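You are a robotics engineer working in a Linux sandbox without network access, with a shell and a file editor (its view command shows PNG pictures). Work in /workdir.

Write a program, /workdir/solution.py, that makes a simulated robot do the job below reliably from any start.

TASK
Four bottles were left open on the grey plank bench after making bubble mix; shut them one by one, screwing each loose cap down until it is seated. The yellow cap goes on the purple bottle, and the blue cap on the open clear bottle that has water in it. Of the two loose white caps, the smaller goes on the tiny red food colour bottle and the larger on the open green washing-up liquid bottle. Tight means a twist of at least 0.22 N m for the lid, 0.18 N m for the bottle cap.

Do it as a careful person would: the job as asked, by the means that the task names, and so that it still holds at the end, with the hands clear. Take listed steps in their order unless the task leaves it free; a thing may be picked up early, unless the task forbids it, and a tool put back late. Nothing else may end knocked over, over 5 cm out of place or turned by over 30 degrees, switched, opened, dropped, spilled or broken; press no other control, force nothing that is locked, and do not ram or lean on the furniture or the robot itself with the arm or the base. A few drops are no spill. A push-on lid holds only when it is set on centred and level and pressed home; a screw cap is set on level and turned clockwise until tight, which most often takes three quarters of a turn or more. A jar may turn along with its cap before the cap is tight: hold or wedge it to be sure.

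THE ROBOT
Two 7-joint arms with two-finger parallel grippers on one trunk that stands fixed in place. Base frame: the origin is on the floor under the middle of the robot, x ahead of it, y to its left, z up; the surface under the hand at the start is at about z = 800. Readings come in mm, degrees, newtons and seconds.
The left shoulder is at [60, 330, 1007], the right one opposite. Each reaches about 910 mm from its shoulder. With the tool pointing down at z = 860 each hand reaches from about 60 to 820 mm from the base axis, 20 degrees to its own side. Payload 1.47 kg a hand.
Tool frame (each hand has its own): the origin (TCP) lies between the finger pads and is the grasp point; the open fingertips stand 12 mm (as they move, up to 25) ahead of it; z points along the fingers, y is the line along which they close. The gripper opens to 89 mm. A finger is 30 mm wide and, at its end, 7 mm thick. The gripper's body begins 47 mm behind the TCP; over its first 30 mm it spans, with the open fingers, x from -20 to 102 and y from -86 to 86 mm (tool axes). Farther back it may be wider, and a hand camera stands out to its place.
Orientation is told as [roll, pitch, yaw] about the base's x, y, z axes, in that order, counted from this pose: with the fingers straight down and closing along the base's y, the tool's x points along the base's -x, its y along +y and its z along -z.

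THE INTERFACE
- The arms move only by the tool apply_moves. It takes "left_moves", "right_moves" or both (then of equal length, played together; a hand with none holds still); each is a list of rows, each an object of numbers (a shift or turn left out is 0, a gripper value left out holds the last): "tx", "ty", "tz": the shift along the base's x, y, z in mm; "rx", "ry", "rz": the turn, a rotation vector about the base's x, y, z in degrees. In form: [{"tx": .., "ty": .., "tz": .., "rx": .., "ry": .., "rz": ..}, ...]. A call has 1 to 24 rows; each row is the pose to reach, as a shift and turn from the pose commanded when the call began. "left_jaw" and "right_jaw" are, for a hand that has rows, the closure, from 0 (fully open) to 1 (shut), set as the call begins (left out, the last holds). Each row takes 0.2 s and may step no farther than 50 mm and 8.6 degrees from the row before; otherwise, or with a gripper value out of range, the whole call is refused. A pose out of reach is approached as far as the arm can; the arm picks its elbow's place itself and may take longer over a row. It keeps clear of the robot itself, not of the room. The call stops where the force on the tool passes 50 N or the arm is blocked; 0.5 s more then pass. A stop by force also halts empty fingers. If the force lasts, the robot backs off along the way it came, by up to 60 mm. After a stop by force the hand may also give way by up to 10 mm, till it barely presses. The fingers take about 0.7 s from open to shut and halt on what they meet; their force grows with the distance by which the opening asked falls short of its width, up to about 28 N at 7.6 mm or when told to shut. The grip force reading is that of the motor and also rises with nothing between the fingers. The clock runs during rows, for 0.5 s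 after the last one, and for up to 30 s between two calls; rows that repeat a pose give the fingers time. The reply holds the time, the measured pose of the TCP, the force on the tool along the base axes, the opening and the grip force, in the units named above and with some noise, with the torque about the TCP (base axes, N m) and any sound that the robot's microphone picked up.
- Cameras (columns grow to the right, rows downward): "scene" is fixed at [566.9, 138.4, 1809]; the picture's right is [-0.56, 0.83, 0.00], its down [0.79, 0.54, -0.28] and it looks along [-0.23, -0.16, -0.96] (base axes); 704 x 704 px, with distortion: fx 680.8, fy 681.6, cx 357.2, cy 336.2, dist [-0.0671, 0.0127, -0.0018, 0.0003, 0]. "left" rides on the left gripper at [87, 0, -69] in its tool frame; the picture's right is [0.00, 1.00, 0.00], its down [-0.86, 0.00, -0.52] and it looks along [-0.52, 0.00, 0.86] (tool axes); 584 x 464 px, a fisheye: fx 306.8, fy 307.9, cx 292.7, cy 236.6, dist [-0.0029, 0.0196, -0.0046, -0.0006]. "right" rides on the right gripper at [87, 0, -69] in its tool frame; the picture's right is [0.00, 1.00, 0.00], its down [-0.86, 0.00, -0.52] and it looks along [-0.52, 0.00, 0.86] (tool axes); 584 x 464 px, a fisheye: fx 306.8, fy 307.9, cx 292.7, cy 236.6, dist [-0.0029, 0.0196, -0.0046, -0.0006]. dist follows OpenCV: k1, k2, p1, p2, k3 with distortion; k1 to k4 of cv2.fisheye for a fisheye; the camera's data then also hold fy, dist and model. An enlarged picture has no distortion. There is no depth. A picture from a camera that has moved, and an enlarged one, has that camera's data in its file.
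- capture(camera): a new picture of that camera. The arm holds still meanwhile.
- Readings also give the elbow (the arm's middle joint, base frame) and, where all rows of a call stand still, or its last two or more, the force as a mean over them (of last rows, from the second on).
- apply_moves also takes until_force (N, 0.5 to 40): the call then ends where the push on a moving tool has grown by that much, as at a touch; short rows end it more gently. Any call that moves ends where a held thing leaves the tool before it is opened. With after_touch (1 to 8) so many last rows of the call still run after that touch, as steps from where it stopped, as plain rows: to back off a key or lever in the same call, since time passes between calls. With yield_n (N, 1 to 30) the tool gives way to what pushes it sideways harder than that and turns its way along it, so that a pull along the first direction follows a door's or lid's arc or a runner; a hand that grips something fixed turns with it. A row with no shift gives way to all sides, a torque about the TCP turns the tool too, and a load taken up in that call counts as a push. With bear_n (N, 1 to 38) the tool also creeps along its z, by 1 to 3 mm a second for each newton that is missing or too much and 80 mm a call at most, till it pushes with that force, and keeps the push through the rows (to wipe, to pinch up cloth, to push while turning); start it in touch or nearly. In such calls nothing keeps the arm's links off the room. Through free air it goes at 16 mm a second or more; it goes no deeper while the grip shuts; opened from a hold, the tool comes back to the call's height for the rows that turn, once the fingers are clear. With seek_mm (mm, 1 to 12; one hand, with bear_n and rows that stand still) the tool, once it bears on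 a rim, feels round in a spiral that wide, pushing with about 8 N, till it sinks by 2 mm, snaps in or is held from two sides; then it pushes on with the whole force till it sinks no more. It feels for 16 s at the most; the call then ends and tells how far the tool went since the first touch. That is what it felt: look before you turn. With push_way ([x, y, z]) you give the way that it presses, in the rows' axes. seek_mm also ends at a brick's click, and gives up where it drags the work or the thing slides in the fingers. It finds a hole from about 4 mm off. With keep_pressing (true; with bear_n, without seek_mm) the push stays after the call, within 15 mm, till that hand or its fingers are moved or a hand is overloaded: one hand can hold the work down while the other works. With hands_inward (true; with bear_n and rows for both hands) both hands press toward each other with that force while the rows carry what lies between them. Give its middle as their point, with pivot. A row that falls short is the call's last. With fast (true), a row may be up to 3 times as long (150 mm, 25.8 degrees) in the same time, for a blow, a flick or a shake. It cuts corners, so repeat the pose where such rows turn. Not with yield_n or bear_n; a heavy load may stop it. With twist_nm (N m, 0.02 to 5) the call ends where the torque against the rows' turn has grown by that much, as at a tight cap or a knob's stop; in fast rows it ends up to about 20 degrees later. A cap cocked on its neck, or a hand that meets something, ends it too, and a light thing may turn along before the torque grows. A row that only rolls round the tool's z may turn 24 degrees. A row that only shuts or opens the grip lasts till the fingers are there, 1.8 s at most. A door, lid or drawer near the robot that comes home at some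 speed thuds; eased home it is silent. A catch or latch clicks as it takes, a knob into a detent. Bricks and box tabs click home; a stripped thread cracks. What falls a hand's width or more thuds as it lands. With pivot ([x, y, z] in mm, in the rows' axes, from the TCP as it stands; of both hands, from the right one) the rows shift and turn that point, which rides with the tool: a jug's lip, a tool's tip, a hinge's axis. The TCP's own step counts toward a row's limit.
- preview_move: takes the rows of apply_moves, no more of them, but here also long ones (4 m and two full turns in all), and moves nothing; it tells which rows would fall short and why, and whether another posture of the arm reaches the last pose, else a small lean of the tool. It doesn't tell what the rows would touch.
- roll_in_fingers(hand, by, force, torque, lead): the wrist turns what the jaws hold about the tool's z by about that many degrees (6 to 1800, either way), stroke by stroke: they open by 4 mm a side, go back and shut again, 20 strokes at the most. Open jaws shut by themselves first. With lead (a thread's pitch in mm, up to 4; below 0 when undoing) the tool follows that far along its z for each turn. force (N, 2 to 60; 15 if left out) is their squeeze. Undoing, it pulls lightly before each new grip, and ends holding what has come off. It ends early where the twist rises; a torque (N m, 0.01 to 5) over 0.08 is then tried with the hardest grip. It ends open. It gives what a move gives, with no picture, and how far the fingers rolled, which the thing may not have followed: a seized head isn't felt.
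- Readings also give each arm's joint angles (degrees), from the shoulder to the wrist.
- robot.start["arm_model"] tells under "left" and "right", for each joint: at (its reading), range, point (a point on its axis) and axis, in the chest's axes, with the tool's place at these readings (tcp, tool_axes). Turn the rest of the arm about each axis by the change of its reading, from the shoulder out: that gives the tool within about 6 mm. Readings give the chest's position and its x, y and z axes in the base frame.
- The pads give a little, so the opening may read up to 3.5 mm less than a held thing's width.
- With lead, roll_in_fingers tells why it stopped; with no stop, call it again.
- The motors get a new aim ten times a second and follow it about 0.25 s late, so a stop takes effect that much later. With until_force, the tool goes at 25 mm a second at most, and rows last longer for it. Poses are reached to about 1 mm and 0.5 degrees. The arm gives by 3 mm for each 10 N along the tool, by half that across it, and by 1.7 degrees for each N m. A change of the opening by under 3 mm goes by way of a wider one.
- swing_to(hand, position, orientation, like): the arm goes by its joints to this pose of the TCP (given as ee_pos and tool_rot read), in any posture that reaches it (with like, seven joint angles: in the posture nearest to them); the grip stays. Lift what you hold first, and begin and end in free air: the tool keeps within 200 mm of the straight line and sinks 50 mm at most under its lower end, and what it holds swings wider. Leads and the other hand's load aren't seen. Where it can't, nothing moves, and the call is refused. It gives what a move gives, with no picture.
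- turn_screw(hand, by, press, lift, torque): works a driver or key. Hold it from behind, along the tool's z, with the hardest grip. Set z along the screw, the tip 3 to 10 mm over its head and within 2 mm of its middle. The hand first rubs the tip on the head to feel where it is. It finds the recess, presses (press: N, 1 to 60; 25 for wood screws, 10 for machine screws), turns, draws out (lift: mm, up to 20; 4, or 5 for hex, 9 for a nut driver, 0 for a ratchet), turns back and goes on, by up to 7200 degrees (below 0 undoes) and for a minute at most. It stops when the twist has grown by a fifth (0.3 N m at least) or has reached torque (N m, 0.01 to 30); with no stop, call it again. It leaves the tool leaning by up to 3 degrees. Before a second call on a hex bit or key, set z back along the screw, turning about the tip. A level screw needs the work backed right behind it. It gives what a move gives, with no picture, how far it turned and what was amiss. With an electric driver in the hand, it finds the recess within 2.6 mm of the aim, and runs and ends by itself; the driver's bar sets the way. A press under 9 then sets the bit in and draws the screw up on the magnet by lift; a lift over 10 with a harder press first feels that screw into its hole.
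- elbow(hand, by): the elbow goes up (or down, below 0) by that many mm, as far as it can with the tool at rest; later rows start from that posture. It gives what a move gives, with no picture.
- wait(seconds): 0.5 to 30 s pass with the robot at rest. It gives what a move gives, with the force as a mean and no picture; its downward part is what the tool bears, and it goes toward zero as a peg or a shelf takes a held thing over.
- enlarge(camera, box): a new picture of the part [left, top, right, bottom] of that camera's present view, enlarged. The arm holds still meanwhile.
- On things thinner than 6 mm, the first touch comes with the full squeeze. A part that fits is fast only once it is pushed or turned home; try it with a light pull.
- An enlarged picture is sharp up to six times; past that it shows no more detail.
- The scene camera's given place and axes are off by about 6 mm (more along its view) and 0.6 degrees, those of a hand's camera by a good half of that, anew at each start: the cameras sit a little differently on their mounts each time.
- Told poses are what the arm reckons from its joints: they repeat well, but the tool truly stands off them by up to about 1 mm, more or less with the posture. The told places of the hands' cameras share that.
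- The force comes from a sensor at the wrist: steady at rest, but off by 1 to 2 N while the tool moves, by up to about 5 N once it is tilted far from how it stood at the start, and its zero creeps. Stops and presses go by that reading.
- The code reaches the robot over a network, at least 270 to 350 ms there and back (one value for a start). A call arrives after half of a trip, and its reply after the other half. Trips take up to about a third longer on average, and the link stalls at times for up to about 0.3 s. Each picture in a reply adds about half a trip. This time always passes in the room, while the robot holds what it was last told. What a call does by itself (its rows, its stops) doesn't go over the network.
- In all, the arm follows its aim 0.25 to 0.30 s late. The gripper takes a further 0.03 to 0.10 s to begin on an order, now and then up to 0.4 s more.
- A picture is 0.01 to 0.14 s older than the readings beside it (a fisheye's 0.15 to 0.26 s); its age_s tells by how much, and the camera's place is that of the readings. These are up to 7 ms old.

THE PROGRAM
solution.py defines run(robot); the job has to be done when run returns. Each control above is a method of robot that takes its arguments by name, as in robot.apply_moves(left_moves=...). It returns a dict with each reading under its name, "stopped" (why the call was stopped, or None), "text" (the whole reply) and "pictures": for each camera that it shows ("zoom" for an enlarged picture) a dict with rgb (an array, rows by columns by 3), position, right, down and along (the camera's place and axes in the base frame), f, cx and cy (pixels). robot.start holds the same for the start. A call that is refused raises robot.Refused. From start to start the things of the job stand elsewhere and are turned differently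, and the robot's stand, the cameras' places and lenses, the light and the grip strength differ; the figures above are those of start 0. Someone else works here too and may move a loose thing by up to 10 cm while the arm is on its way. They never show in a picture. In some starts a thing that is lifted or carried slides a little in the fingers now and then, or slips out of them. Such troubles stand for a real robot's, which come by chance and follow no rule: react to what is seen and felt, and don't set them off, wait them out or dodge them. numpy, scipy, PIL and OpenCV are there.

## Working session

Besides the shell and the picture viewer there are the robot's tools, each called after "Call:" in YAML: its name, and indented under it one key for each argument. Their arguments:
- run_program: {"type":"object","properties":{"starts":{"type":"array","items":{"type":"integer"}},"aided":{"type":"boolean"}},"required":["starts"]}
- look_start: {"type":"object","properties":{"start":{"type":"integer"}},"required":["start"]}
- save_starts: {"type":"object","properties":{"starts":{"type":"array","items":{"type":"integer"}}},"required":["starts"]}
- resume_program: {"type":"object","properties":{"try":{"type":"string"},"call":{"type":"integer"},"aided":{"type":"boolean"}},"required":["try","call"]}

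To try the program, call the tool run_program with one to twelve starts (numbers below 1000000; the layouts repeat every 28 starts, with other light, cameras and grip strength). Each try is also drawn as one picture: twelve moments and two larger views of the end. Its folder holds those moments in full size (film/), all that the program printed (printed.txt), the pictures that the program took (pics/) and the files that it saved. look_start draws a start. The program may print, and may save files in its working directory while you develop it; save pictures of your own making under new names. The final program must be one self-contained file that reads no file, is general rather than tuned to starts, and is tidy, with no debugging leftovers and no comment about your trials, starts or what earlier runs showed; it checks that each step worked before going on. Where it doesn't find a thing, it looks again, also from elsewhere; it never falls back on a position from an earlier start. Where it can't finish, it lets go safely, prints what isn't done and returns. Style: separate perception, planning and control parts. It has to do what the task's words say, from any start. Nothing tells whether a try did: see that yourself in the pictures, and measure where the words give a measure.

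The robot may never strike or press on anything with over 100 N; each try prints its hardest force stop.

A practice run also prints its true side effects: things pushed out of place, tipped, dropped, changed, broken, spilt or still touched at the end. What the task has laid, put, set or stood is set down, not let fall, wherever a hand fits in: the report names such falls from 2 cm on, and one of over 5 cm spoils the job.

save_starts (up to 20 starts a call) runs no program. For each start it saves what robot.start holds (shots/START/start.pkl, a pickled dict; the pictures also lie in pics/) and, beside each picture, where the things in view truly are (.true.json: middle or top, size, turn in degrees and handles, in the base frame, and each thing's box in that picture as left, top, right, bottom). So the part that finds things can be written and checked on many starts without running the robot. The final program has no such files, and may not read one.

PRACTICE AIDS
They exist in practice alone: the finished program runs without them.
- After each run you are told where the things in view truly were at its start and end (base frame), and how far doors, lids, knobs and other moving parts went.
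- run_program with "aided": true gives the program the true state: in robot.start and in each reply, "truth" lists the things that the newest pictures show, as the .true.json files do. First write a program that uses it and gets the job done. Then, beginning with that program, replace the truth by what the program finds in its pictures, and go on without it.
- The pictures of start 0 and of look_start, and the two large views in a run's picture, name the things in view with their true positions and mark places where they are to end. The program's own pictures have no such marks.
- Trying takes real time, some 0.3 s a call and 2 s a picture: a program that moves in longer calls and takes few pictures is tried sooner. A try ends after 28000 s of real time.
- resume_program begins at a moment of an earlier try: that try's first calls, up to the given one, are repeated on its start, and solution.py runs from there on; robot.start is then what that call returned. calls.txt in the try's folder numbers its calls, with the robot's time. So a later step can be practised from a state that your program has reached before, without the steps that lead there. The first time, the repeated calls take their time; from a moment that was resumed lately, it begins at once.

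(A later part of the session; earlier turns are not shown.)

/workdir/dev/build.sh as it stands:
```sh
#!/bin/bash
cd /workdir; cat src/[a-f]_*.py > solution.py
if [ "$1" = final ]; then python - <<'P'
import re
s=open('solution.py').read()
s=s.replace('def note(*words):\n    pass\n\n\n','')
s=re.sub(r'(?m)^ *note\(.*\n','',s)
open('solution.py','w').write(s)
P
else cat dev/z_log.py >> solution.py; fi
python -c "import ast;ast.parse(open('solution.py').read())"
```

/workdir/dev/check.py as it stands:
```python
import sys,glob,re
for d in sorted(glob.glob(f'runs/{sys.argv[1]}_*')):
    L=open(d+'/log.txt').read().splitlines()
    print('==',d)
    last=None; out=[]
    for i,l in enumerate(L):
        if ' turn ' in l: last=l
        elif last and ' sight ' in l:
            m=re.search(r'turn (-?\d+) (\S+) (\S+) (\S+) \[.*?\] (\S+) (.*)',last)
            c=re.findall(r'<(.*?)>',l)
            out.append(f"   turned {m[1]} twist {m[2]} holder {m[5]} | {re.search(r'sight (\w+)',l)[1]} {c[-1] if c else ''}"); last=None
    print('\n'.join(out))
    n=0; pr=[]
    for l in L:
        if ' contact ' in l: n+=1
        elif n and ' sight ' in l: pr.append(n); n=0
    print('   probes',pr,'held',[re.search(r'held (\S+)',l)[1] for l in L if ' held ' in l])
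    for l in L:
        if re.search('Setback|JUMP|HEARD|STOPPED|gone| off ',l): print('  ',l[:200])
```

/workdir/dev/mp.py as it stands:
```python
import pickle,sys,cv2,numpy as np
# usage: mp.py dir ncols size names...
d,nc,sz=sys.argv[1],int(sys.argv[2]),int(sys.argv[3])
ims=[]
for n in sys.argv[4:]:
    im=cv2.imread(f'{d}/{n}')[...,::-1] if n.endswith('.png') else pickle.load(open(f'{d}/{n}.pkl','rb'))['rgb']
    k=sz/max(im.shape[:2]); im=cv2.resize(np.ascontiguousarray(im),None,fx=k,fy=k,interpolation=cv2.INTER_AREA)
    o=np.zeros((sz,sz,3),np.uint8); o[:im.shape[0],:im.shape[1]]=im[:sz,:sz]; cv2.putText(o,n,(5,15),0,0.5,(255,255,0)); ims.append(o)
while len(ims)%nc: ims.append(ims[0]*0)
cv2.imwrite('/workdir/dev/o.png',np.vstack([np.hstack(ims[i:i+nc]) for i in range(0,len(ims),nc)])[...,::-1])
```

```bash
cd /workdir && python dev/mp.py runs 5 320 035_start1029/pics/154_zoom.png 035_start1029/pics/157_zoom.png 035_start1029/pics/167_zoom.png 035_start1029/pics/176_zoom.png 035_start1029/pics/178_zoom.png 035_start1029/pics/298_zoom.png 035_start1029/pics/301_zoom.png 035_start1029/pics/310_zoom.png 035_start1029/pics/318_zoom.png 035_start1029/pics/320_zoom.png 035_start1030/pics/242_zoom.png 035_start1030/pics/250_zoom.png 035_start1030/pics/251_left.png 035_start1030/pics/252_zoom.png 035_start1030/pics/265_zoom.png; sed -n 330,603p src/c_planning.py | grep -n "def next_probe" -A25; grep -n "def next_probe" -A25 src/*.py
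```

```text
src/c_planning.py:109:def next_probe(guess, misses):
src/c_planning.py-110-    """The likeliest place of a neck near a guess, given those at which a cap met its rim."""
src/c_planning.py-111-    places = grid(at(guess, 0.0), 4.0, 0.1)[:, :2]
src/c_planning.py-112-    odds = np.exp(-0.5 * (np.linalg.norm(places - guess, axis=1) / 0.9) ** 2)
src/c_planning.py-113-    for miss in misses:
src/c_planning.py-114-        odds *= 1.0 - 0.85 * np.exp(-(np.linalg.norm(places - miss, axis=1) / 0.85) ** 4)
src/c_planning.py-115-    return places[odds.argmax()]
src/c_planning.py-116-
src/c_planning.py-117-
src/c_planning.py-118-def tipping_pose(cap, on_edge, middle, heading, dip):
src/c_planning.py-119-    """The tool's place and axes in a grip that tips a cap over without the fingers' corners meeting the bench."""
src/c_planning.py-120-    aside, height = (7.5, cap.radius) if on_edge else (0.0, cap.height / 2)
src/c_planning.py-121-    past_middle = min(2.0, (height - 1.5 - (15.0 + aside) / 2) / np.sin(np.radians(TIPPING[0])))
src/c_planning.py-122-    axes = tool_axes(heading, dip)
src/c_planning.py-123-    return middle + axes @ [aside, 0.0, past_middle - fingertip(2 * cap.radius)], axes
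src/c_planning.py-124-
src/c_planning.py-125-
src/c_planning.py-126-class Arm:
src/c_planning.py-127-    """Kinematics of one arm, from the robot's own model."""
src/c_planning.py-128-
src/c_planning.py-129-    def __init__(self, start, side):
src/c_planning.py-130-        model, chest = start["arm_model"][side], np.array(start["chest axes"]).T
src/c_planning.py-131-        origin = np.array(start["chest position"])
src/c_planning.py-132-        self.home = np.array(model["at"])
src/c_planning.py-133-        self.limits = np.array(model["range"]) + [8.0, -8.0]
src/c_planning.py-134-        self.points = np.array(model["point"]) @ chest.T + origin
```

View /workdir/dev/o.png

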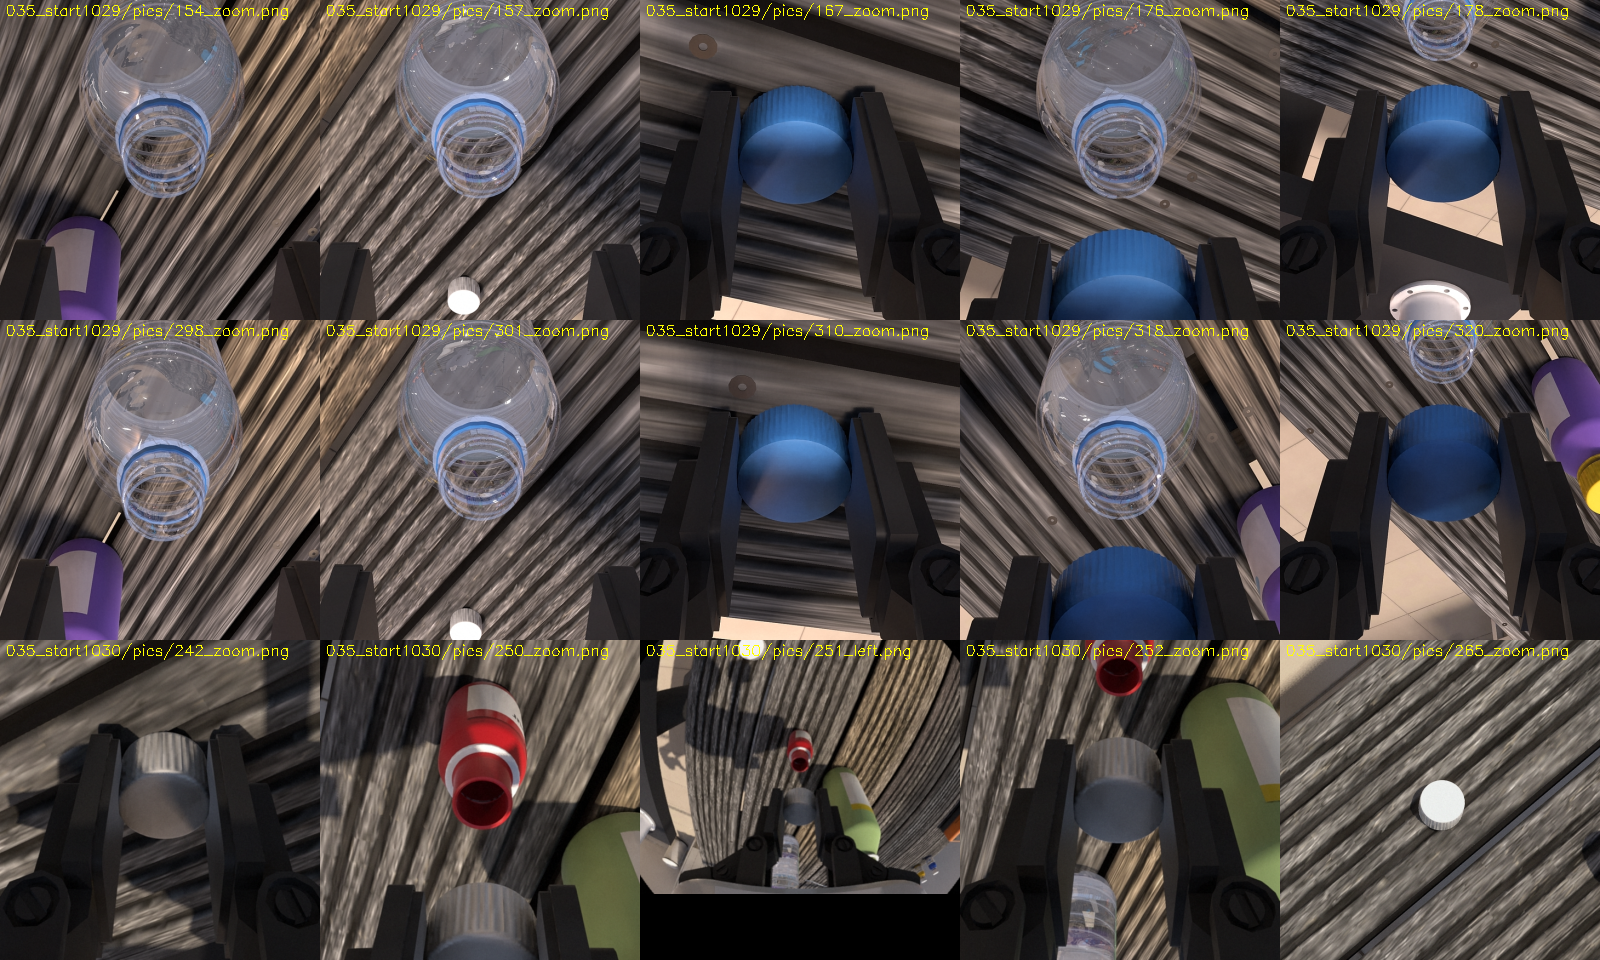

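```bash
cd /workdir && dev/build.sh && cat dev/z_log.py | head -70
```

```text
# ---------------- development logging (not part of the final program) ----------------
np.set_printoptions(precision=1, suppress=True, linewidth=250)
_NAMES = {'food colour bottle': 2, 'washing-up liquid bottle': 3, 'empty plastic bottle': 1, 'bubble mix bottle': 0}
_T, _IDS, _NOW, _H = {}, {}, [0.0, 0], []
def _parse(things):
    for t in things or []:
        k = _IDS.get(t.get('id'))
        if k is None:
            if t['name'] in _NAMES: k = BOTTLES[_NAMES[t['name']]]
            elif t['name'] == 'bottle cap': k = CAPS[1]
            elif t['name'] == 'lid': k = {36: CAPS[0], 24: CAPS[2], 32: CAPS[3]}.get(round(sorted(t['size'])[1]))
            if k is not None and t.get('id'): _IDS[t['id']] = k
        if k is not None and t['centre'][0] < 1000:
            if k in _T and _H and np.linalg.norm(np.subtract(t['centre'], _T[k]['centre'])) > 12 and min(np.linalg.norm(np.subtract(t['centre'], h)) for h in _H) > 60 and not (k in CAPS and t['centre'][2] > 860 and not t.get('tilt', 0) > 5):
                note('JUMP', k.name, _T[k]['centre'], t['centre'], t.get('tilt'), 'hands', _H)
            _T[k] = t
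def note(*words):
    out = []
    for w in words:
        if isinstance(w, (Cap, Bottle)):
            t = _T.get(w)
            out.append(f"<{w.colour[:3]} {np.array(t['centre'])} y{t.get('yaw')} t{t.get('tilt')}>" if t else '')
        else:
            out.append(str(w).replace('array', '').replace('np.float64', '').replace('  ', ' '))
    with open('log.txt', 'a') as f: print(f"[{_NOW[1]} {_NOW[0]:.0f}s]", *out, file=f)
import builtins as _b
def print(*a, **k):
    _b.print(*a, **k)
    if 'file' not in k: note(*a)
_call = Link.call
def _logged(self, name, **arguments):
    reply = _call(self, name, **arguments)
    if 't' in reply: _H[:] = [reply['left_ee_pos'], reply['right_ee_pos']]
    _NOW[0] = reply.get('t', _NOW[0]); _NOW[1] += 1; _parse(reply.get('truth'))
    if reply.get('heard'): note('HEARD', reply['heard'])
    if reply.get('stopped') and not ((arguments.get('until_force') or arguments.get('twist_nm')) and 'left the' not in reply['stopped']): note('STOPPED', name, reply['stopped'])
    return reply
Link.call = _logged
```

Call:
run_program:
  starts: [1029,1057,1085]
  aided: true

```text
start 1029: the program ran to its end; ended at 661 s after 455 calls; force stops 0; side effects: none; picture: runs/036_start1029/film.png
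truly, at the start (base frame, mm): food colour bottle middle [609.0, 188.0, 836.0], turned 53.0 degrees; washing-up liquid bottle middle [797.0, 87.0, 881.0], turned 157.0 degrees; empty plastic bottle middle [684.0, -33.0, 892.0], turned 31.0 degrees; bubble mix bottle middle [638.0, -231.0, 866.0], turned -51.0 degrees; bottle cap middle [490.0, -180.0, 807.0], turned -90.0 degrees; lid middle [490.0, -40.0, 808.0], turned -90.0 degrees; lid middle [490.0, 110.0, 808.0], turned -90.0 degrees; lid middle [490.0, 250.0, 808.0], turned -90.0 degrees
truly, at the end (base frame, mm): food colour bottle middle [609.0, 188.0, 836.0], turned 53.0 degrees; washing-up liquid bottle middle [780.0, 84.0, 881.0], turned 160.0 degrees; empty plastic bottle middle [688.0, -32.0, 892.0], turned 34.0 degrees; bubble mix bottle middle [638.0, -230.0, 866.0], turned -51.0 degrees; lid middle [638.0, -230.0, 929.0], turned -13.0 degrees
truly, parts that move: air pump dial turns from 0 (shut) to 90 (open) degrees: 0 at the start, 0 to 0 on the way, 0 at the end
The yellow cap turned 261 degrees, to a twist of 0.30 N m.
The blue cap turned 352 degrees, to a twist of 0.26 N m.
The small white cap turned 264 degrees, to a twist of 0.32 N m.
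Setback: swing_to was refused: it found no way there; nothing moved.
The large white cap turned 269 degrees, to a twist of 0.30 N m.
All four bottles are shut tight.

start 1057: the program ran to its end; ended at 633 s after 442 calls; force stops 0; side effects: none; picture: runs/036_start1057/film.png
truly, at the start (base frame, mm): food colour bottle middle [609.0, 188.0, 836.0], turned 53.0 degrees; washing-up liquid bottle middle [797.0, 87.0, 881.0], turned 157.0 degrees; empty plastic bottle middle [684.0, -33.0, 892.0], turned 31.0 degrees; bubble mix bottle middle [638.0, -231.0, 866.0], turned -51.0 degrees; bottle cap middle [490.0, -180.0, 807.0], turned -90.0 degrees; lid middle [490.0, 250.0, 808.0], turned -90.0 degrees; lid middle [490.0, 110.0, 808.0], turned -90.0 degrees; lid middle [490.0, -40.0, 808.0], turned -90.0 degrees
truly, at the end (base frame, mm): food colour bottle middle [610.0, 187.0, 836.0], turned 53.0 degrees; washing-up liquid bottle middle [796.0, 88.0, 881.0], turned 154.0 degrees; empty plastic bottle middle [688.0, -31.0, 892.0], turned 34.0 degrees; bubble mix bottle middle [639.0, -231.0, 866.0], turned -46.0 degrees; lid middle [639.0, -231.0, 929.0], turned -9.0 degrees
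truly, parts that move: air pump dial turns from 0 (shut) to 90 (open) degrees: 0 at the start, 0 to 0 on the way, 0 at the end
The yellow cap turned 257 degrees, to a twist of 0.32 N m.
The blue cap turned 352 degrees, to a twist of 0.27 N m.
The small white cap turned 263 degrees, to a twist of 0.32 N m.
The large white cap turned 270 degrees, to a twist of 0.30 N m.
All four bottles are shut tight.

start 1085: the program ran to its end; ended at 644 s after 426 calls; force stops 0; side effects: none; picture: runs/036_start1085/film.png
truly, at the start (base frame, mm): food colour bottle middle [609.0, 188.0, 836.0], turned 53.0 degrees; washing-up liquid bottle middle [797.0, 87.0, 881.0], turned 157.0 degrees; empty plastic bottle middle [684.0, -33.0, 892.0], turned 31.0 degrees; bubble mix bottle middle [638.0, -231.0, 866.0], turned -51.0 degrees; lid middle [490.0, 250.0, 808.0], turned -90.0 degrees; lid middle [490.0, 110.0, 808.0], turned -90.0 degrees; bottle cap middle [490.0, -180.0, 807.0], turned -90.0 degrees; lid middle [490.0, -40.0, 808.0], turned -90.0 degrees
truly, at the end (base frame, mm): food colour bottle middle [609.0, 186.0, 836.0], turned 47.0 degrees; washing-up liquid bottle middle [793.0, 83.0, 881.0], turned 157.0 degrees; empty plastic bottle middle [686.0, -33.0, 892.0], turned 31.0 degrees; bubble mix bottle middle [639.0, -231.0, 866.0], turned -50.0 degrees; lid middle [639.0, -231.0, 929.0], turned -12.0 degrees
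truly, parts that move: air pump dial turns from 0 (shut) to 90 (open) degrees: 0 at the start, 0 to 0 on the way, 0 at the end
The yellow cap turned 261 degrees, to a twist of 0.31 N m.
The blue cap turned 352 degrees, to a twist of 0.27 N m.
The small white cap turned 272 degrees, to a twist of 0.32 N m.
The large white cap turned 270 degrees, to a twist of 0.30 N m.
All four bottles are shut tight.
```

```bash
cd /workdir && cp dev/final_035.py solution.py; python dev/check.py 036; grep -n "PLAN set clear" -A22 runs/036_start1029/log.txt | cut -c1-230; cat runs/035_start1029/pics/175_right.json; echo; cat runs/035_start1029/pics/317_right.json
```

```text
== runs/036_start1029
   turned 261 twist 0.3 holder -0.24 | purple yel [ 637. -230.  929.] y-13.0 t0
   turned 352 twist 0.26 holder -0.22 | clear blu [609. -54. 979.] y-72.0 t1
   turned 264 twist 0.32 holder -0.5 | red whi [609. 188. 869.] y21.0 t0
   turned 269 twist 0.3 holder -0.22 | green whi [548.  60. 959.] y-26.0 t0
   probes [1, 9, 1, 1] held ['0.82', '0.81', '0.79', '0.75', '0.6', '0.67', '0.76', '0.68', '0.72', '0.76', '0.72', '0.73']
   [208 294s] off [ 0.2 -2.1 3.2] 0.4
   [209 295s] off [ 0.3 -2.2 3.2] 0.3
   [316 450s] Setback: swing_to was refused: it found no way there; nothing moved.
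   [434 628s] gone scene green bottle [797.6 85.8] <gre [780.  84. 881.] y160.0 t0>
== runs/036_start1057
   turned 257 twist 0.32 holder -0.44 | purple yel [ 639. -231.  929.] y-9.0 t0
   turned 352 twist 0.27 holder -0.53 | clear blu [604. -64. 979.] y-73.0 t0
   turned 263 twist 0.32 holder -0.18 | red whi [610. 187. 869.] y22.0 t0
   turned 270 twist 0.3 holder -0.24 | green whi [547.  62. 959.] y-27.0 t0
   probes [5, 1, 1, 5] held ['0.86', '0.81', '0.71', '0.78', '0.7', '0.74', '0.74', '0.58', '0.66', '0.8', '0.52', '0.66']
== runs/036_start1085
   turned 261 twist 0.31 holder -0.13 | purple yel [ 639. -231.  929.] y-12.0 t0
   turned 352 twist 0.27 holder -0.21 | clear blu [601. -65. 979.] y-73.0 t0
   turned 272 twist 0.32 holder -0.36 | red whi [609. 187. 869.] y14.0 t1
   turned 270 twist 0.3 holder -0.39 | green whi [593.  57. 959.] y-24.0 t0
   probes [1, 1, 1, 1] held ['0.75', '0.64', '0.71', '0.74', '0.63', '0.68', '0.65', '0.56', '0.61', '0.64', '0.56', '0.58']
42:[125 183s] PLAN set clear bottle right 19 26 [116.5 -53.5]
43-[131 190s] sight clear bottle (([608.4, -55.6]), 0.7) [607.5 -57.5] <cle [608. -57. 892.] y32.0 t0>
44-[134 194s] sight clear bottle (([608.4, -56. ]), 0.69) [608.4 -55.6] <cle [608. -57. 892.] y32.0 t0>
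45-[134 194s] neck [([608.4, -55.7]), ([608.4, -55.9])]
46-[140 200s] sight blue cap (([ 489.8, -178.6]), 0.93) [ 490.3 -178. ] <blu [ 490. -180.  807.] y-90.0 t0>
47-[144 205s] held 0.75 [ 0.5 -1.5 20. ] [ 489.9 -178.5 827. ] 30.4 <blu [ 490. -179.  807.] y-90.0 t0>
48-[152 212s] sight clear bottle (([608.4, -56. ]), 0.66) [608.4 -56. ] <cle [608. -57. 892.] y32.0 t0>
49-[154 212s] held 0.6 [ 0.5 -1.5 20.3] [ 608.2 -55.7 1066.1] 30.4 <blu [ 608.  -56. 1046.] y-83.0 t0>
50-[156 218s] contact [ 0.3 0.4 -0.3] [ 0.5 -0.2] [-0.1 0.  1.9] <blu [609. -58. 991.] y-83.0 t0> <cle [608. -57. 892.] y32.0 t0>
51-[159 222s] contact [-0.5 -1. -0.3] [-0.8 0.6] [-0.4 0.2 0.4] <blu [608. -59. 991.] y-83.0 t0> <cle [608. -57. 892.] y32.0 t0>
52-[162 225s] contact [-0.1 0.4 -1.2] [ 0.2 -0.4] [ 0.3 0.4 -0.3] <blu [608. -58. 990.] y-83.0 t0> <cle [608. -58. 892.] y32.0 t0>
53-[165 229s] contact [-1.2 -0.6 -0.4] [-1.3 -0. ] [-0.3 0.1 0.2] <blu [607. -59. 991.] y-83.0 t0> <cle [608. -57. 892.] y32.0 t0>
54-[168 233s] contact [ 0.3 -0.9 -0.4] [-0.1 0.9] [-0.3 -0.1 0.5] <blu [609. -59. 991.] y-83.0 t0> <cle [608. -57. 892.] y32.0 t0>
55-[171 237s] contact [-1.  0.5 -0.5] [-0.6 -0.9] [-0.4 0.1 0.3] <blu [608. -58. 991.] y-83.0 t0> <cle [608. -57. 892.] y32.0 t0>
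56-[174 241s] contact [ 0.4 -0.5 -0.3] [0.2 0.6] [-0.1 -0.1 0.4] <blu [609. -59. 991.] y-83.0 t0> <cle [608. -57. 892.] y32.0 t0>
57-[177 244s] contact [ 1.9 0.6 -0.4] [2. 0.3] [0. 0.2 0.3] <blu [611. -58. 991.] y-83.0 t0> <cle [608. -57. 892.] y32.0 t0>
58-[182 249s] held 0.67 [ 0.5 -1.5 20. ] [ 608.2 -56.6 1001.6] 30.4 <blu [608. -57. 982.] y-83.0 t0>
59-[182 249s] contact [-0.5 1.1 -9.4] [ 0. -1.1] [0.5 0.5 0.2] <blu [608. -57. 982.] y-83.0 t0> <cle [608. -57. 892.] y32.0 t0>
60-[186 253s] sight clear bottle (([608.8, -55.4]), 0.77) [607.9 -55. ] <cle [609. -57. 892.] y32.0 t0> <blu [609. -57. 982.] y-83.0 t0>
61-[189 259s] PLAN screw clear bottle left -18.0 [608.8 -55.4] [116.6 -53.4]
62-[194 266s] sight clear bottle (([608.1, -56.5]), 0.84) [608.8 -55.4] <cle [609. -57. 892.] y32.0 t0> <blu [609. -57. 982.] y-83.0 t0>
63-[198 273s] holding 59.6 10.0 [-0.6 -0.4 0. ] <cle [610. -56. 892.] y33.0 t0>
64-[203 278s] sight clear bottle (([608.3, -53. ]), 0.68) [608.1 -56.5] <cle [610. -56. 892.] y33.0 t0> <blu [610. -56. 982.] y-82.0 t0>
{"position": [686.3, -17.5, 1134.8], "right": [0.4505, -0.8928, -0.001], "down": [-0.7647, -0.3865, 0.5155], "along": [-0.4606, -0.2315, -0.8569], "f": 306.8, "cx": 292.7, "cy": 236.6, "fy": 307.9, "dist": [-0.0029, 0.0196, -0.0046, -0.0006], "model": "fisheye", "age_s": 0.223}
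{"position": [660.5, 9.4, 1135.0], "right": [0.8342, -0.5515, 0.0001], "down": [-0.4732, -0.7157, 0.5137], "along": [-0.2831, -0.4285, -0.858], "f": 306.8, "cx": 292.7, "cy": 236.6, "fy": 307.9, "dist": [-0.0029, 0.0196, -0.0046, -0.0006], "model": "fisheye", "age_s": 0.23}
```

```bash
cd /workdir && cmp solution.py dev/final_035.py
```

```text
(no output)
```

Call:
run_program:
  starts: [1032,1033,1034,1035,28000,28001,28002,28003,28004,28005,28006,28007]

```text
start 1032: the program ran to its end; ended at 751 s after 498 calls; force stops 0; side effects: none; picture: runs/037_start1032/film.png
truly, at the start (base frame, mm): food colour bottle middle [731.0, 217.0, 836.0], turned 153.0 degrees; washing-up liquid bottle middle [792.0, 25.0, 881.0], turned -165.0 degrees; empty plastic bottle middle [806.0, -79.0, 892.0], turned -168.0 degrees; bubble mix bottle middle [721.0, -299.0, 866.0], turned -107.0 degrees; bottle cap middle [490.0, -280.0, 807.0], turned -90.0 degrees; lid middle [490.0, -140.0, 808.0], turned -90.0 degrees; lid middle [490.0, 10.0, 808.0], turned -90.0 degrees; lid middle [490.0, 150.0, 808.0], turned -90.0 degrees
truly, at the end (base frame, mm): food colour bottle middle [733.0, 219.0, 836.0], turned 152.0 degrees; washing-up liquid bottle middle [796.0, 26.0, 881.0], turned -171.0 degrees; empty plastic bottle middle [815.0, -78.0, 892.0], turned -177.0 degrees; bubble mix bottle middle [726.0, -301.0, 866.0], turned -111.0 degrees
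truly, parts that move: air pump dial turns from 0 (shut) to 90 (open) degrees: 0 at the start, 0 to 0 on the way, 0 at the end
The yellow cap turned 263 degrees, to a twist of 0.30 N m.
The blue cap turned 354 degrees, to a twist of 0.27 N m.
The small white cap turned 262 degrees, to a twist of 0.32 N m.
The large white cap turned 270 degrees, to a twist of 0.30 N m.
All four bottles are shut tight.

start 1033: the program ran to its end; ended at 585 s after 406 calls; force stops 0; side effects: none; picture: runs/037_start1033/film.png
truly, at the start (base frame, mm): food colour bottle middle [595.0, 272.0, 836.0], turned 96.0 degrees; washing-up liquid bottle middle [584.0, 176.0, 881.0], turned -68.0 degrees; empty plastic bottle middle [467.0, -25.0, 892.0], turned 157.0 degrees; bubble mix bottle middle [601.0, -166.0, 866.0], turned -152.0 degrees; lid middle [390.0, 250.0, 808.0], turned -90.0 degrees; lid middle [390.0, 110.0, 808.0], turned -90.0 degrees; lid middle [390.0, -40.0, 808.0], turned -90.0 degrees; bottle cap middle [390.0, -180.0, 807.0], turned -90.0 degrees
truly, at the end (base frame, mm): food colour bottle middle [596.0, 271.0, 836.0], turned 96.0 degrees; washing-up liquid bottle middle [583.0, 176.0, 881.0], turned -68.0 degrees; empty plastic bottle middle [475.0, -22.0, 892.0], turned 155.0 degrees; bubble mix bottle middle [601.0, -169.0, 866.0], turned -159.0 degrees; sponge middle [610.0, -500.0, 816.0]; lid middle [596.0, 271.0, 869.0], turned 87.0 degrees; bottle base middle [605.0, 550.0, 812.0], turned -80.0 degrees; lid middle [583.0, 176.0, 959.0], turned 0.0 degrees; lid middle [601.0, -169.0, 929.0], turned -19.0 degrees; bottomless bottle middle [725.0, 450.0, 880.0], turned -60.0 degrees
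truly, parts that move: air pump dial turns from 0 (shut) to 90 (open) degrees: 0 at the start, 0 to 0 on the way, 0 at the end
The yellow cap turned 264 degrees, to a twist of 0.30 N m.
The blue cap turned 356 degrees, to a twist of 0.27 N m.
The small white cap turned 262 degrees, to a twist of 0.32 N m.
The large white cap turned 270 degrees, to a twist of 0.30 N m.
All four bottles are shut tight.

start 1034: the program ran to its end; ended at 588 s after 403 calls; force stops 0; side effects: none; picture: runs/037_start1034/film.png
truly, at the start (base frame, mm): food colour bottle middle [640.0, 165.0, 836.0], turned 92.0 degrees; washing-up liquid bottle middle [698.0, -10.0, 881.0], turned 116.0 degrees; empty plastic bottle middle [537.0, -107.0, 892.0], turned -135.0 degrees; bubble mix bottle middle [596.0, -225.0, 866.0], turned -96.0 degrees; bottle cap middle [440.0, -230.0, 807.0], turned -90.0 degrees; lid middle [440.0, -90.0, 808.0], turned -90.0 degrees; lid middle [440.0, 60.0, 808.0], turned -90.0 degrees; lid middle [440.0, 200.0, 808.0], turned -90.0 degrees
truly, at the end (base frame, mm): food colour bottle middle [642.0, 163.0, 836.0], turned 92.0 degrees; washing-up liquid bottle middle [703.0, -14.0, 881.0], turned 114.0 degrees; empty plastic bottle middle [538.0, -108.0, 892.0], turned -134.0 degrees; bubble mix bottle middle [596.0, -226.0, 866.0], turned -96.0 degrees; lid middle [596.0, -226.0, 929.0], turned -96.0 degrees; bottle base middle [655.0, 500.0, 812.0], turned -80.0 degrees; sponge middle [660.0, -550.0, 816.0]; bottle cap middle [538.0, -108.0, 979.0], turned -79.0 degrees
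truly, parts that move: air pump dial turns from 0 (shut) to 90 (open) degrees: 0 at the start, 0 to 0 on the way, 0 at the end
The yellow cap turned 261 degrees, to a twist of 0.33 N m.
The blue cap turned 353 degrees, to a twist of 0.26 N m.
The small white cap turned 262 degrees, to a twist of 0.31 N m.
The large white cap turned 266 degrees, to a twist of 0.30 N m.
All four bottles are shut tight.

start 1035: the program ran to its end; ended at 584 s after 401 calls; force stops 0; side effects: none; picture: runs/037_start1035/film.png
truly, at the start (base frame, mm): food colour bottle middle [476.0, 234.0, 836.0], turned -96.0 degrees; washing-up liquid bottle middle [694.0, 78.0, 881.0], turned 143.0 degrees; empty plastic bottle middle [571.0, -95.0, 892.0], turned 112.0 degrees; bubble mix bottle middle [584.0, -299.0, 866.0], turned -19.0 degrees; lid middle [390.0, 110.0, 808.0], turned -90.0 degrees; lid middle [390.0, 250.0, 808.0], turned -90.0 degrees; lid middle [390.0, -40.0, 808.0], turned -90.0 degrees; bottle cap middle [390.0, -180.0, 807.0], turned -90.0 degrees
truly, at the end (base frame, mm): food colour bottle middle [478.0, 234.0, 836.0], turned -96.0 degrees; washing-up liquid bottle middle [699.0, 78.0, 881.0], turned 141.0 degrees; empty plastic bottle middle [570.0, -96.0, 892.0], turned 111.0 degrees; bubble mix bottle middle [585.0, -301.0, 866.0], turned -19.0 degrees; lid middle [585.0, -301.0, 929.0], turned -27.0 degrees; lid middle [478.0, 234.0, 869.0], turned 30.0 degrees; sponge middle [610.0, -500.0, 816.0]; bottle base middle [605.0, 550.0, 812.0], turned -80.0 degrees; bottomless bottle middle [725.0, 450.0, 880.0], turned -60.0 degrees
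truly, parts that move: air pump dial turns from 0 (shut) to 90 (open) degrees: 0 at the start, 0 to 0 on the way, 0 at the end
The yellow cap turned 261 degrees, to a twist of 0.31 N m.
The blue cap turned 354 degrees, to a twist of 0.29 N m.
The small white cap turned 263 degrees, to a twist of 0.31 N m.
The large white cap turned 272 degrees, to a twist of 0.32 N m.
All four bottles are shut tight.

start 28000: the program ran to its end; ended at 570 s after 410 calls; force stops 0; side effects: none; picture: runs/037_start28000/film.png
truly, at the start (base frame, mm): food colour bottle middle [627.0, 134.0, 836.0], turned 72.0 degrees; washing-up liquid bottle middle [489.0, 98.0, 881.0], turned 94.0 degrees; empty plastic bottle middle [497.0, -138.0, 892.0], turned 15.0 degrees; bubble mix bottle middle [488.0, -300.0, 866.0], turned -113.0 degrees; bottle base middle [605.0, 500.0, 812.0], turned -80.0 degrees; bottle cap middle [390.0, -230.0, 807.0], turned -90.0 degrees; lid middle [390.0, -90.0, 808.0], turned -90.0 degrees; wash mitt middle [715.0, 764.0, 809.0], its own corners [[619.0, 834.0, 814.0], [610.0, 703.0, 815.0], [611.0, 708.0, 811.0], [619.0, 827.0, 812.0]], 47% lying open; terry square middle [739.0, 548.0, 803.0], its own corners [[669.0, 605.0, 804.0], [684.0, 483.0, 804.0], [806.0, 491.0, 803.0], [791.0, 614.0, 803.0]], 100% lying open
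truly, at the end (base frame, mm): food colour bottle middle [627.0, 134.0, 836.0], turned 71.0 degrees; washing-up liquid bottle middle [489.0, 102.0, 881.0], turned 80.0 degrees; empty plastic bottle middle [497.0, -138.0, 892.0], turned 14.0 degrees; bubble mix bottle middle [487.0, -301.0, 866.0], turned -114.0 degrees; lid middle [487.0, -301.0, 929.0], turned -11.0 degrees; bottle cap middle [497.0, -138.0, 979.0], turned -143.0 degrees; bottle base middle [605.0, 500.0, 812.0], turned -80.0 degrees; sponge middle [610.0, -550.0, 816.0]; lid middle [489.0, 102.0, 959.0], turned 17.0 degrees
truly, parts that move: air pump dial turns from 0 (shut) to 90 (open) degrees: 0 at the start, 0 to 0 on the way, 0 at the end
The yellow cap turned 261 degrees, to a twist of 0.32 N m.
The blue cap turned 351 degrees, to a twist of 0.27 N m.
The small white cap turned 263 degrees, to a twist of 0.31 N m.
The large white cap turned 267 degrees, to a twist of 0.30 N m.
All four bottles are shut tight.

start 28001: the program ran to its end; ended at 608 s after 427 calls; force stops 0; side effects: none; picture: runs/037_start28001/film.png
truly, at the start (base frame, mm): food colour bottle middle [487.0, 115.0, 836.0], turned 9.0 degrees; washing-up liquid bottle middle [577.0, -11.0, 881.0], turned -81.0 degrees; empty plastic bottle middle [672.0, -27.0, 892.0], turned 94.0 degrees; bubble mix bottle middle [588.0, -241.0, 866.0], turned 66.0 degrees; lid middle [440.0, 60.0, 808.0], turned -90.0 degrees; lid middle [440.0, 200.0, 808.0], turned -90.0 degrees; lid middle [440.0, -90.0, 808.0], turned -90.0 degrees; bottle cap middle [440.0, -230.0, 807.0], turned -90.0 degrees
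truly, at the end (base frame, mm): food colour bottle middle [488.0, 115.0, 836.0], turned 9.0 degrees; washing-up liquid bottle middle [578.0, -12.0, 881.0], turned -81.0 degrees; empty plastic bottle middle [677.0, -29.0, 892.0], turned 93.0 degrees; bubble mix bottle middle [588.0, -241.0, 866.0], turned 66.0 degrees; lid middle [588.0, -241.0, 929.0], turned -33.0 degrees; bottle base middle [655.0, 500.0, 812.0], turned -80.0 degrees; sponge middle [660.0, -550.0, 816.0]
truly, parts that move: air pump dial turns from 0 (shut) to 90 (open) degrees: 0 at the start, 0 to 0 on the way, 0 at the end
The yellow cap turned 262 degrees, to a twist of 0.33 N m.
The blue cap turned 358 degrees, to a twist of 0.26 N m.
The small white cap turned 262 degrees, to a twist of 0.31 N m.
The large white cap turned 266 degrees, to a twist of 0.30 N m.
All four bottles are shut tight.

start 28002: the program ran to its end; ended at 598 s after 434 calls; force stops 0; side effects: none; picture: runs/037_start28002/film.png
truly, at the start (base frame, mm): food colour bottle middle [574.0, 210.0, 836.0], turned -22.0 degrees; washing-up liquid bottle middle [652.0, 35.0, 881.0], turned 17.0 degrees; empty plastic bottle middle [498.0, -18.0, 892.0], turned 136.0 degrees; bubble mix bottle middle [492.0, -239.0, 866.0], turned 69.0 degrees; lid middle [390.0, 60.0, 808.0], turned -90.0 degrees; lid middle [390.0, 200.0, 808.0], turned -90.0 degrees; bottle cap middle [390.0, -230.0, 807.0], turned -90.0 degrees; lid middle [390.0, -90.0, 808.0], turned -90.0 degrees
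truly, at the end (base frame, mm): food colour bottle middle [575.0, 208.0, 836.0], turned -22.0 degrees; washing-up liquid bottle middle [633.0, 49.0, 881.0], turned 17.0 degrees; empty plastic bottle middle [499.0, -17.0, 892.0], turned 136.0 degrees; bubble mix bottle middle [490.0, -238.0, 866.0], turned 68.0 degrees; lid middle [490.0, -238.0, 929.0], turned -62.0 degrees; bottle base middle [605.0, 500.0, 812.0], turned -80.0 degrees; sponge middle [610.0, -550.0, 816.0]; lid middle [575.0, 208.0, 869.0], turned -13.0 degrees
truly, parts that move: air pump dial turns from 0 (shut) to 90 (open) degrees: 0 at the start, 0 to 0 on the way, 0 at the end
The yellow cap turned 261 degrees, to a twist of 0.30 N m.
The blue cap turned 354 degrees, to a twist of 0.26 N m.
The small white cap turned 262 degrees, to a twist of 0.30 N m.
Setback: the left hand was stopped: stopped in row 1 (left hand): the arm was blocked (arm near the other arm); the commanded pose is now the measured one.
The large white cap turned 266 degrees, to a twist of 0.31 N m.
All four bottles are shut tight.

start 28003: the program ran to its end; ended at 629 s after 431 calls; force stops 0; side effects: none; picture: runs/037_start28003/film.png
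truly, at the start (base frame, mm): food colour bottle middle [782.0, 219.0, 836.0], turned 152.0 degrees; washing-up liquid bottle middle [771.0, 92.0, 881.0], turned 137.0 degrees; empty plastic bottle middle [604.0, -40.0, 892.0], turned 32.0 degrees; bubble mix bottle middle [594.0, -275.0, 866.0], turned -19.0 degrees; bottle cap middle [490.0, -180.0, 807.0], turned -90.0 degrees; lid middle [490.0, -40.0, 808.0], turned -90.0 degrees; lid middle [490.0, 110.0, 808.0], turned -90.0 degrees; lid middle [490.0, 250.0, 808.0], turned -90.0 degrees
truly, at the end (base frame, mm): food colour bottle middle [785.0, 217.0, 836.0], turned 153.0 degrees; washing-up liquid bottle middle [773.0, 89.0, 881.0], turned 135.0 degrees; empty plastic bottle middle [604.0, -41.0, 892.0], turned 32.0 degrees; bubble mix bottle middle [595.0, -277.0, 866.0], turned -19.0 degrees; lid middle [595.0, -277.0, 929.0], turned -49.0 degrees
truly, parts that move: air pump dial turns from 0 (shut) to 90 (open) degrees: 0 at the start, 0 to 0 on the way, 0 at the end
The yellow cap turned 262 degrees, to a twist of 0.31 N m.
The blue cap turned 351 degrees, to a twist of 0.28 N m.
The small white cap turned 260 degrees, to a twist of 0.30 N m.
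The large white cap turned 267 degrees, to a twist of 0.30 N m.
All four bottles are shut tight.

start 28004: the program ran to its end; ended at 632 s after 439 calls; force stops 0; side effects: none; picture: runs/037_start28004/film.png
truly, at the start (base frame, mm): food colour bottle middle [659.0, 131.0, 836.0], turned 142.0 degrees; washing-up liquid bottle middle [516.0, -54.0, 881.0], turned -76.0 degrees; empty plastic bottle middle [653.0, -75.0, 892.0], turned -94.0 degrees; bubble mix bottle middle [630.0, -244.0, 866.0], turned -26.0 degrees; lid middle [440.0, -140.0, 808.0], turned -90.0 degrees; bottle cap middle [440.0, -280.0, 807.0], turned -90.0 degrees; lid middle [440.0, 10.0, 808.0], turned -90.0 degrees; lid middle [440.0, 150.0, 808.0], turned -90.0 degrees
truly, at the end (base frame, mm): food colour bottle middle [659.0, 131.0, 836.0], turned 142.0 degrees; washing-up liquid bottle middle [517.0, -56.0, 881.0], turned -80.0 degrees; empty plastic bottle middle [655.0, -77.0, 892.0], turned -105.0 degrees; bubble mix bottle middle [630.0, -244.0, 866.0], turned -26.0 degrees; lid middle [630.0, -244.0, 929.0], turned 23.0 degrees; bottle base middle [655.0, 450.0, 812.0], turned -80.0 degrees; sponge middle [660.0, -600.0, 816.0]
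truly, parts that move: air pump dial turns from 0 (shut) to 90 (open) degrees: 0 at the start, 0 to 0 on the way, 0 at the end
The yellow cap turned 260 degrees, to a twist of 0.31 N m.
The blue cap turned 367 degrees, to a twist of 0.29 N m.
The small white cap turned 262 degrees, to a twist of 0.31 N m.
The large white cap turned 270 degrees, to a twist of 0.30 N m.
All four bottles are shut tight.

start 28005: the program ran to its end; ended at 648 s after 429 calls; force stops 0; side effects: none; picture: runs/037_start28005/film.png
truly, at the start (base frame, mm): food colour bottle middle [721.0, 170.0, 836.0], turned 70.0 degrees; washing-up liquid bottle middle [716.0, 48.0, 881.0], turned 102.0 degrees; empty plastic bottle middle [577.0, -131.0, 892.0], turned -53.0 degrees; bubble mix bottle middle [591.0, -308.0, 866.0], turned -41.0 degrees; bottle cap middle [490.0, -230.0, 807.0], turned -90.0 degrees; lid middle [490.0, -90.0, 808.0], turned -90.0 degrees; lid middle [490.0, 60.0, 808.0], turned -90.0 degrees; lid middle [490.0, 200.0, 808.0], turned -90.0 degrees
truly, at the end (base frame, mm): food colour bottle middle [723.0, 170.0, 836.0], turned 70.0 degrees; washing-up liquid bottle middle [717.0, 41.0, 881.0], turned 102.0 degrees; empty plastic bottle middle [576.0, -131.0, 892.0], turned -54.0 degrees; bubble mix bottle middle [592.0, -308.0, 866.0], turned -42.0 degrees; lid middle [592.0, -308.0, 929.0], turned -98.0 degrees; bottle cap middle [576.0, -131.0, 979.0], turned -156.0 degrees
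truly, parts that move: air pump dial turns from 0 (shut) to 90 (open) degrees: 0 at the start, 0 to 0 on the way, 0 at the end
The yellow cap turned 263 degrees, to a twist of 0.33 N m.
The blue cap turned 355 degrees, to a twist of 0.30 N m.
The small white cap turned 262 degrees, to a twist of 0.31 N m.
The large white cap turned 266 degrees, to a twist of 0.30 N m.
All four bottles are shut tight.

start 28006: the program ran to its end; ended at 675 s after 440 calls; force stops 0; side effects: none; picture: runs/037_start28006/film.png
truly, at the start (base frame, mm): food colour bottle middle [740.0, 220.0, 836.0], turned 71.0 degrees; washing-up liquid bottle middle [727.0, -9.0, 881.0], turned -30.0 degrees; empty plastic bottle middle [634.0, -68.0, 892.0], turned 93.0 degrees; bubble mix bottle middle [672.0, -266.0, 866.0], turned -75.0 degrees; bottle cap middle [440.0, -230.0, 807.0], turned -90.0 degrees; lid middle [440.0, -90.0, 808.0], turned -90.0 degrees; lid middle [440.0, 60.0, 808.0], turned -90.0 degrees; bottle base middle [655.0, 500.0, 812.0], turned -80.0 degrees
truly, at the end (base frame, mm): food colour bottle middle [745.0, 221.0, 836.0], turned 70.0 degrees; washing-up liquid bottle middle [728.0, -7.0, 881.0], turned -30.0 degrees; empty plastic bottle middle [636.0, -67.0, 892.0], turned 94.0 degrees; bubble mix bottle middle [672.0, -266.0, 866.0], turned -75.0 degrees; lid middle [672.0, -266.0, 929.0], turned -16.0 degrees; bottle base middle [655.0, 500.0, 812.0], turned -80.0 degrees; sponge middle [660.0, -550.0, 816.0]
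truly, parts that move: air pump dial turns from 0 (shut) to 90 (open) degrees: 0 at the start, 0 to 0 on the way, 0 at the end
The yellow cap turned 262 degrees, to a twist of 0.31 N m.
The blue cap turned 360 degrees, to a twist of 0.28 N m.
The small white cap turned 260 degrees, to a twist of 0.30 N m.
The large white cap turned 274 degrees, to a twist of 0.70 N m.
All four bottles are shut tight.

start 28007: the program ran to its end; ended at 572 s after 401 calls; force stops 0; side effects: none; picture: runs/037_start28007/film.png
truly, at the start (base frame, mm): food colour bottle middle [570.0, 84.0, 836.0], turned -112.0 degrees; washing-up liquid bottle middle [700.0, 34.0, 881.0], turned -42.0 degrees; empty plastic bottle middle [638.0, -80.0, 892.0], turned 159.0 degrees; bubble mix bottle middle [576.0, -269.0, 866.0], turned -150.0 degrees; lid middle [440.0, -140.0, 808.0], turned -90.0 degrees; lid middle [440.0, 150.0, 808.0], turned -90.0 degrees; bottle cap middle [440.0, -280.0, 807.0], turned -90.0 degrees; lid middle [440.0, 10.0, 808.0], turned -90.0 degrees
truly, at the end (base frame, mm): food colour bottle middle [570.0, 84.0, 836.0], turned -112.0 degrees; washing-up liquid bottle middle [699.0, 32.0, 881.0], turned -41.0 degrees; empty plastic bottle middle [637.0, -79.0, 892.0], turned 150.0 degrees; bubble mix bottle middle [576.0, -270.0, 866.0], turned -150.0 degrees; lid middle [576.0, -270.0, 929.0], turned -13.0 degrees; bottle base middle [655.0, 450.0, 812.0], turned -80.0 degrees; sponge middle [660.0, -600.0, 816.0]
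truly, parts that move: air pump dial turns from 0 (shut) to 90 (open) degrees: 0 at the start, 0 to 0 on the way, 0 at the end
The yellow cap turned 262 degrees, to a twist of 0.33 N m.
The blue cap turned 366 degrees, to a twist of 0.26 N m.
The small white cap turned 263 degrees, to a twist of 0.31 N m.
The large white cap turned 267 degrees, to a twist of 0.30 N m.
All four bottles are shut tight.
```

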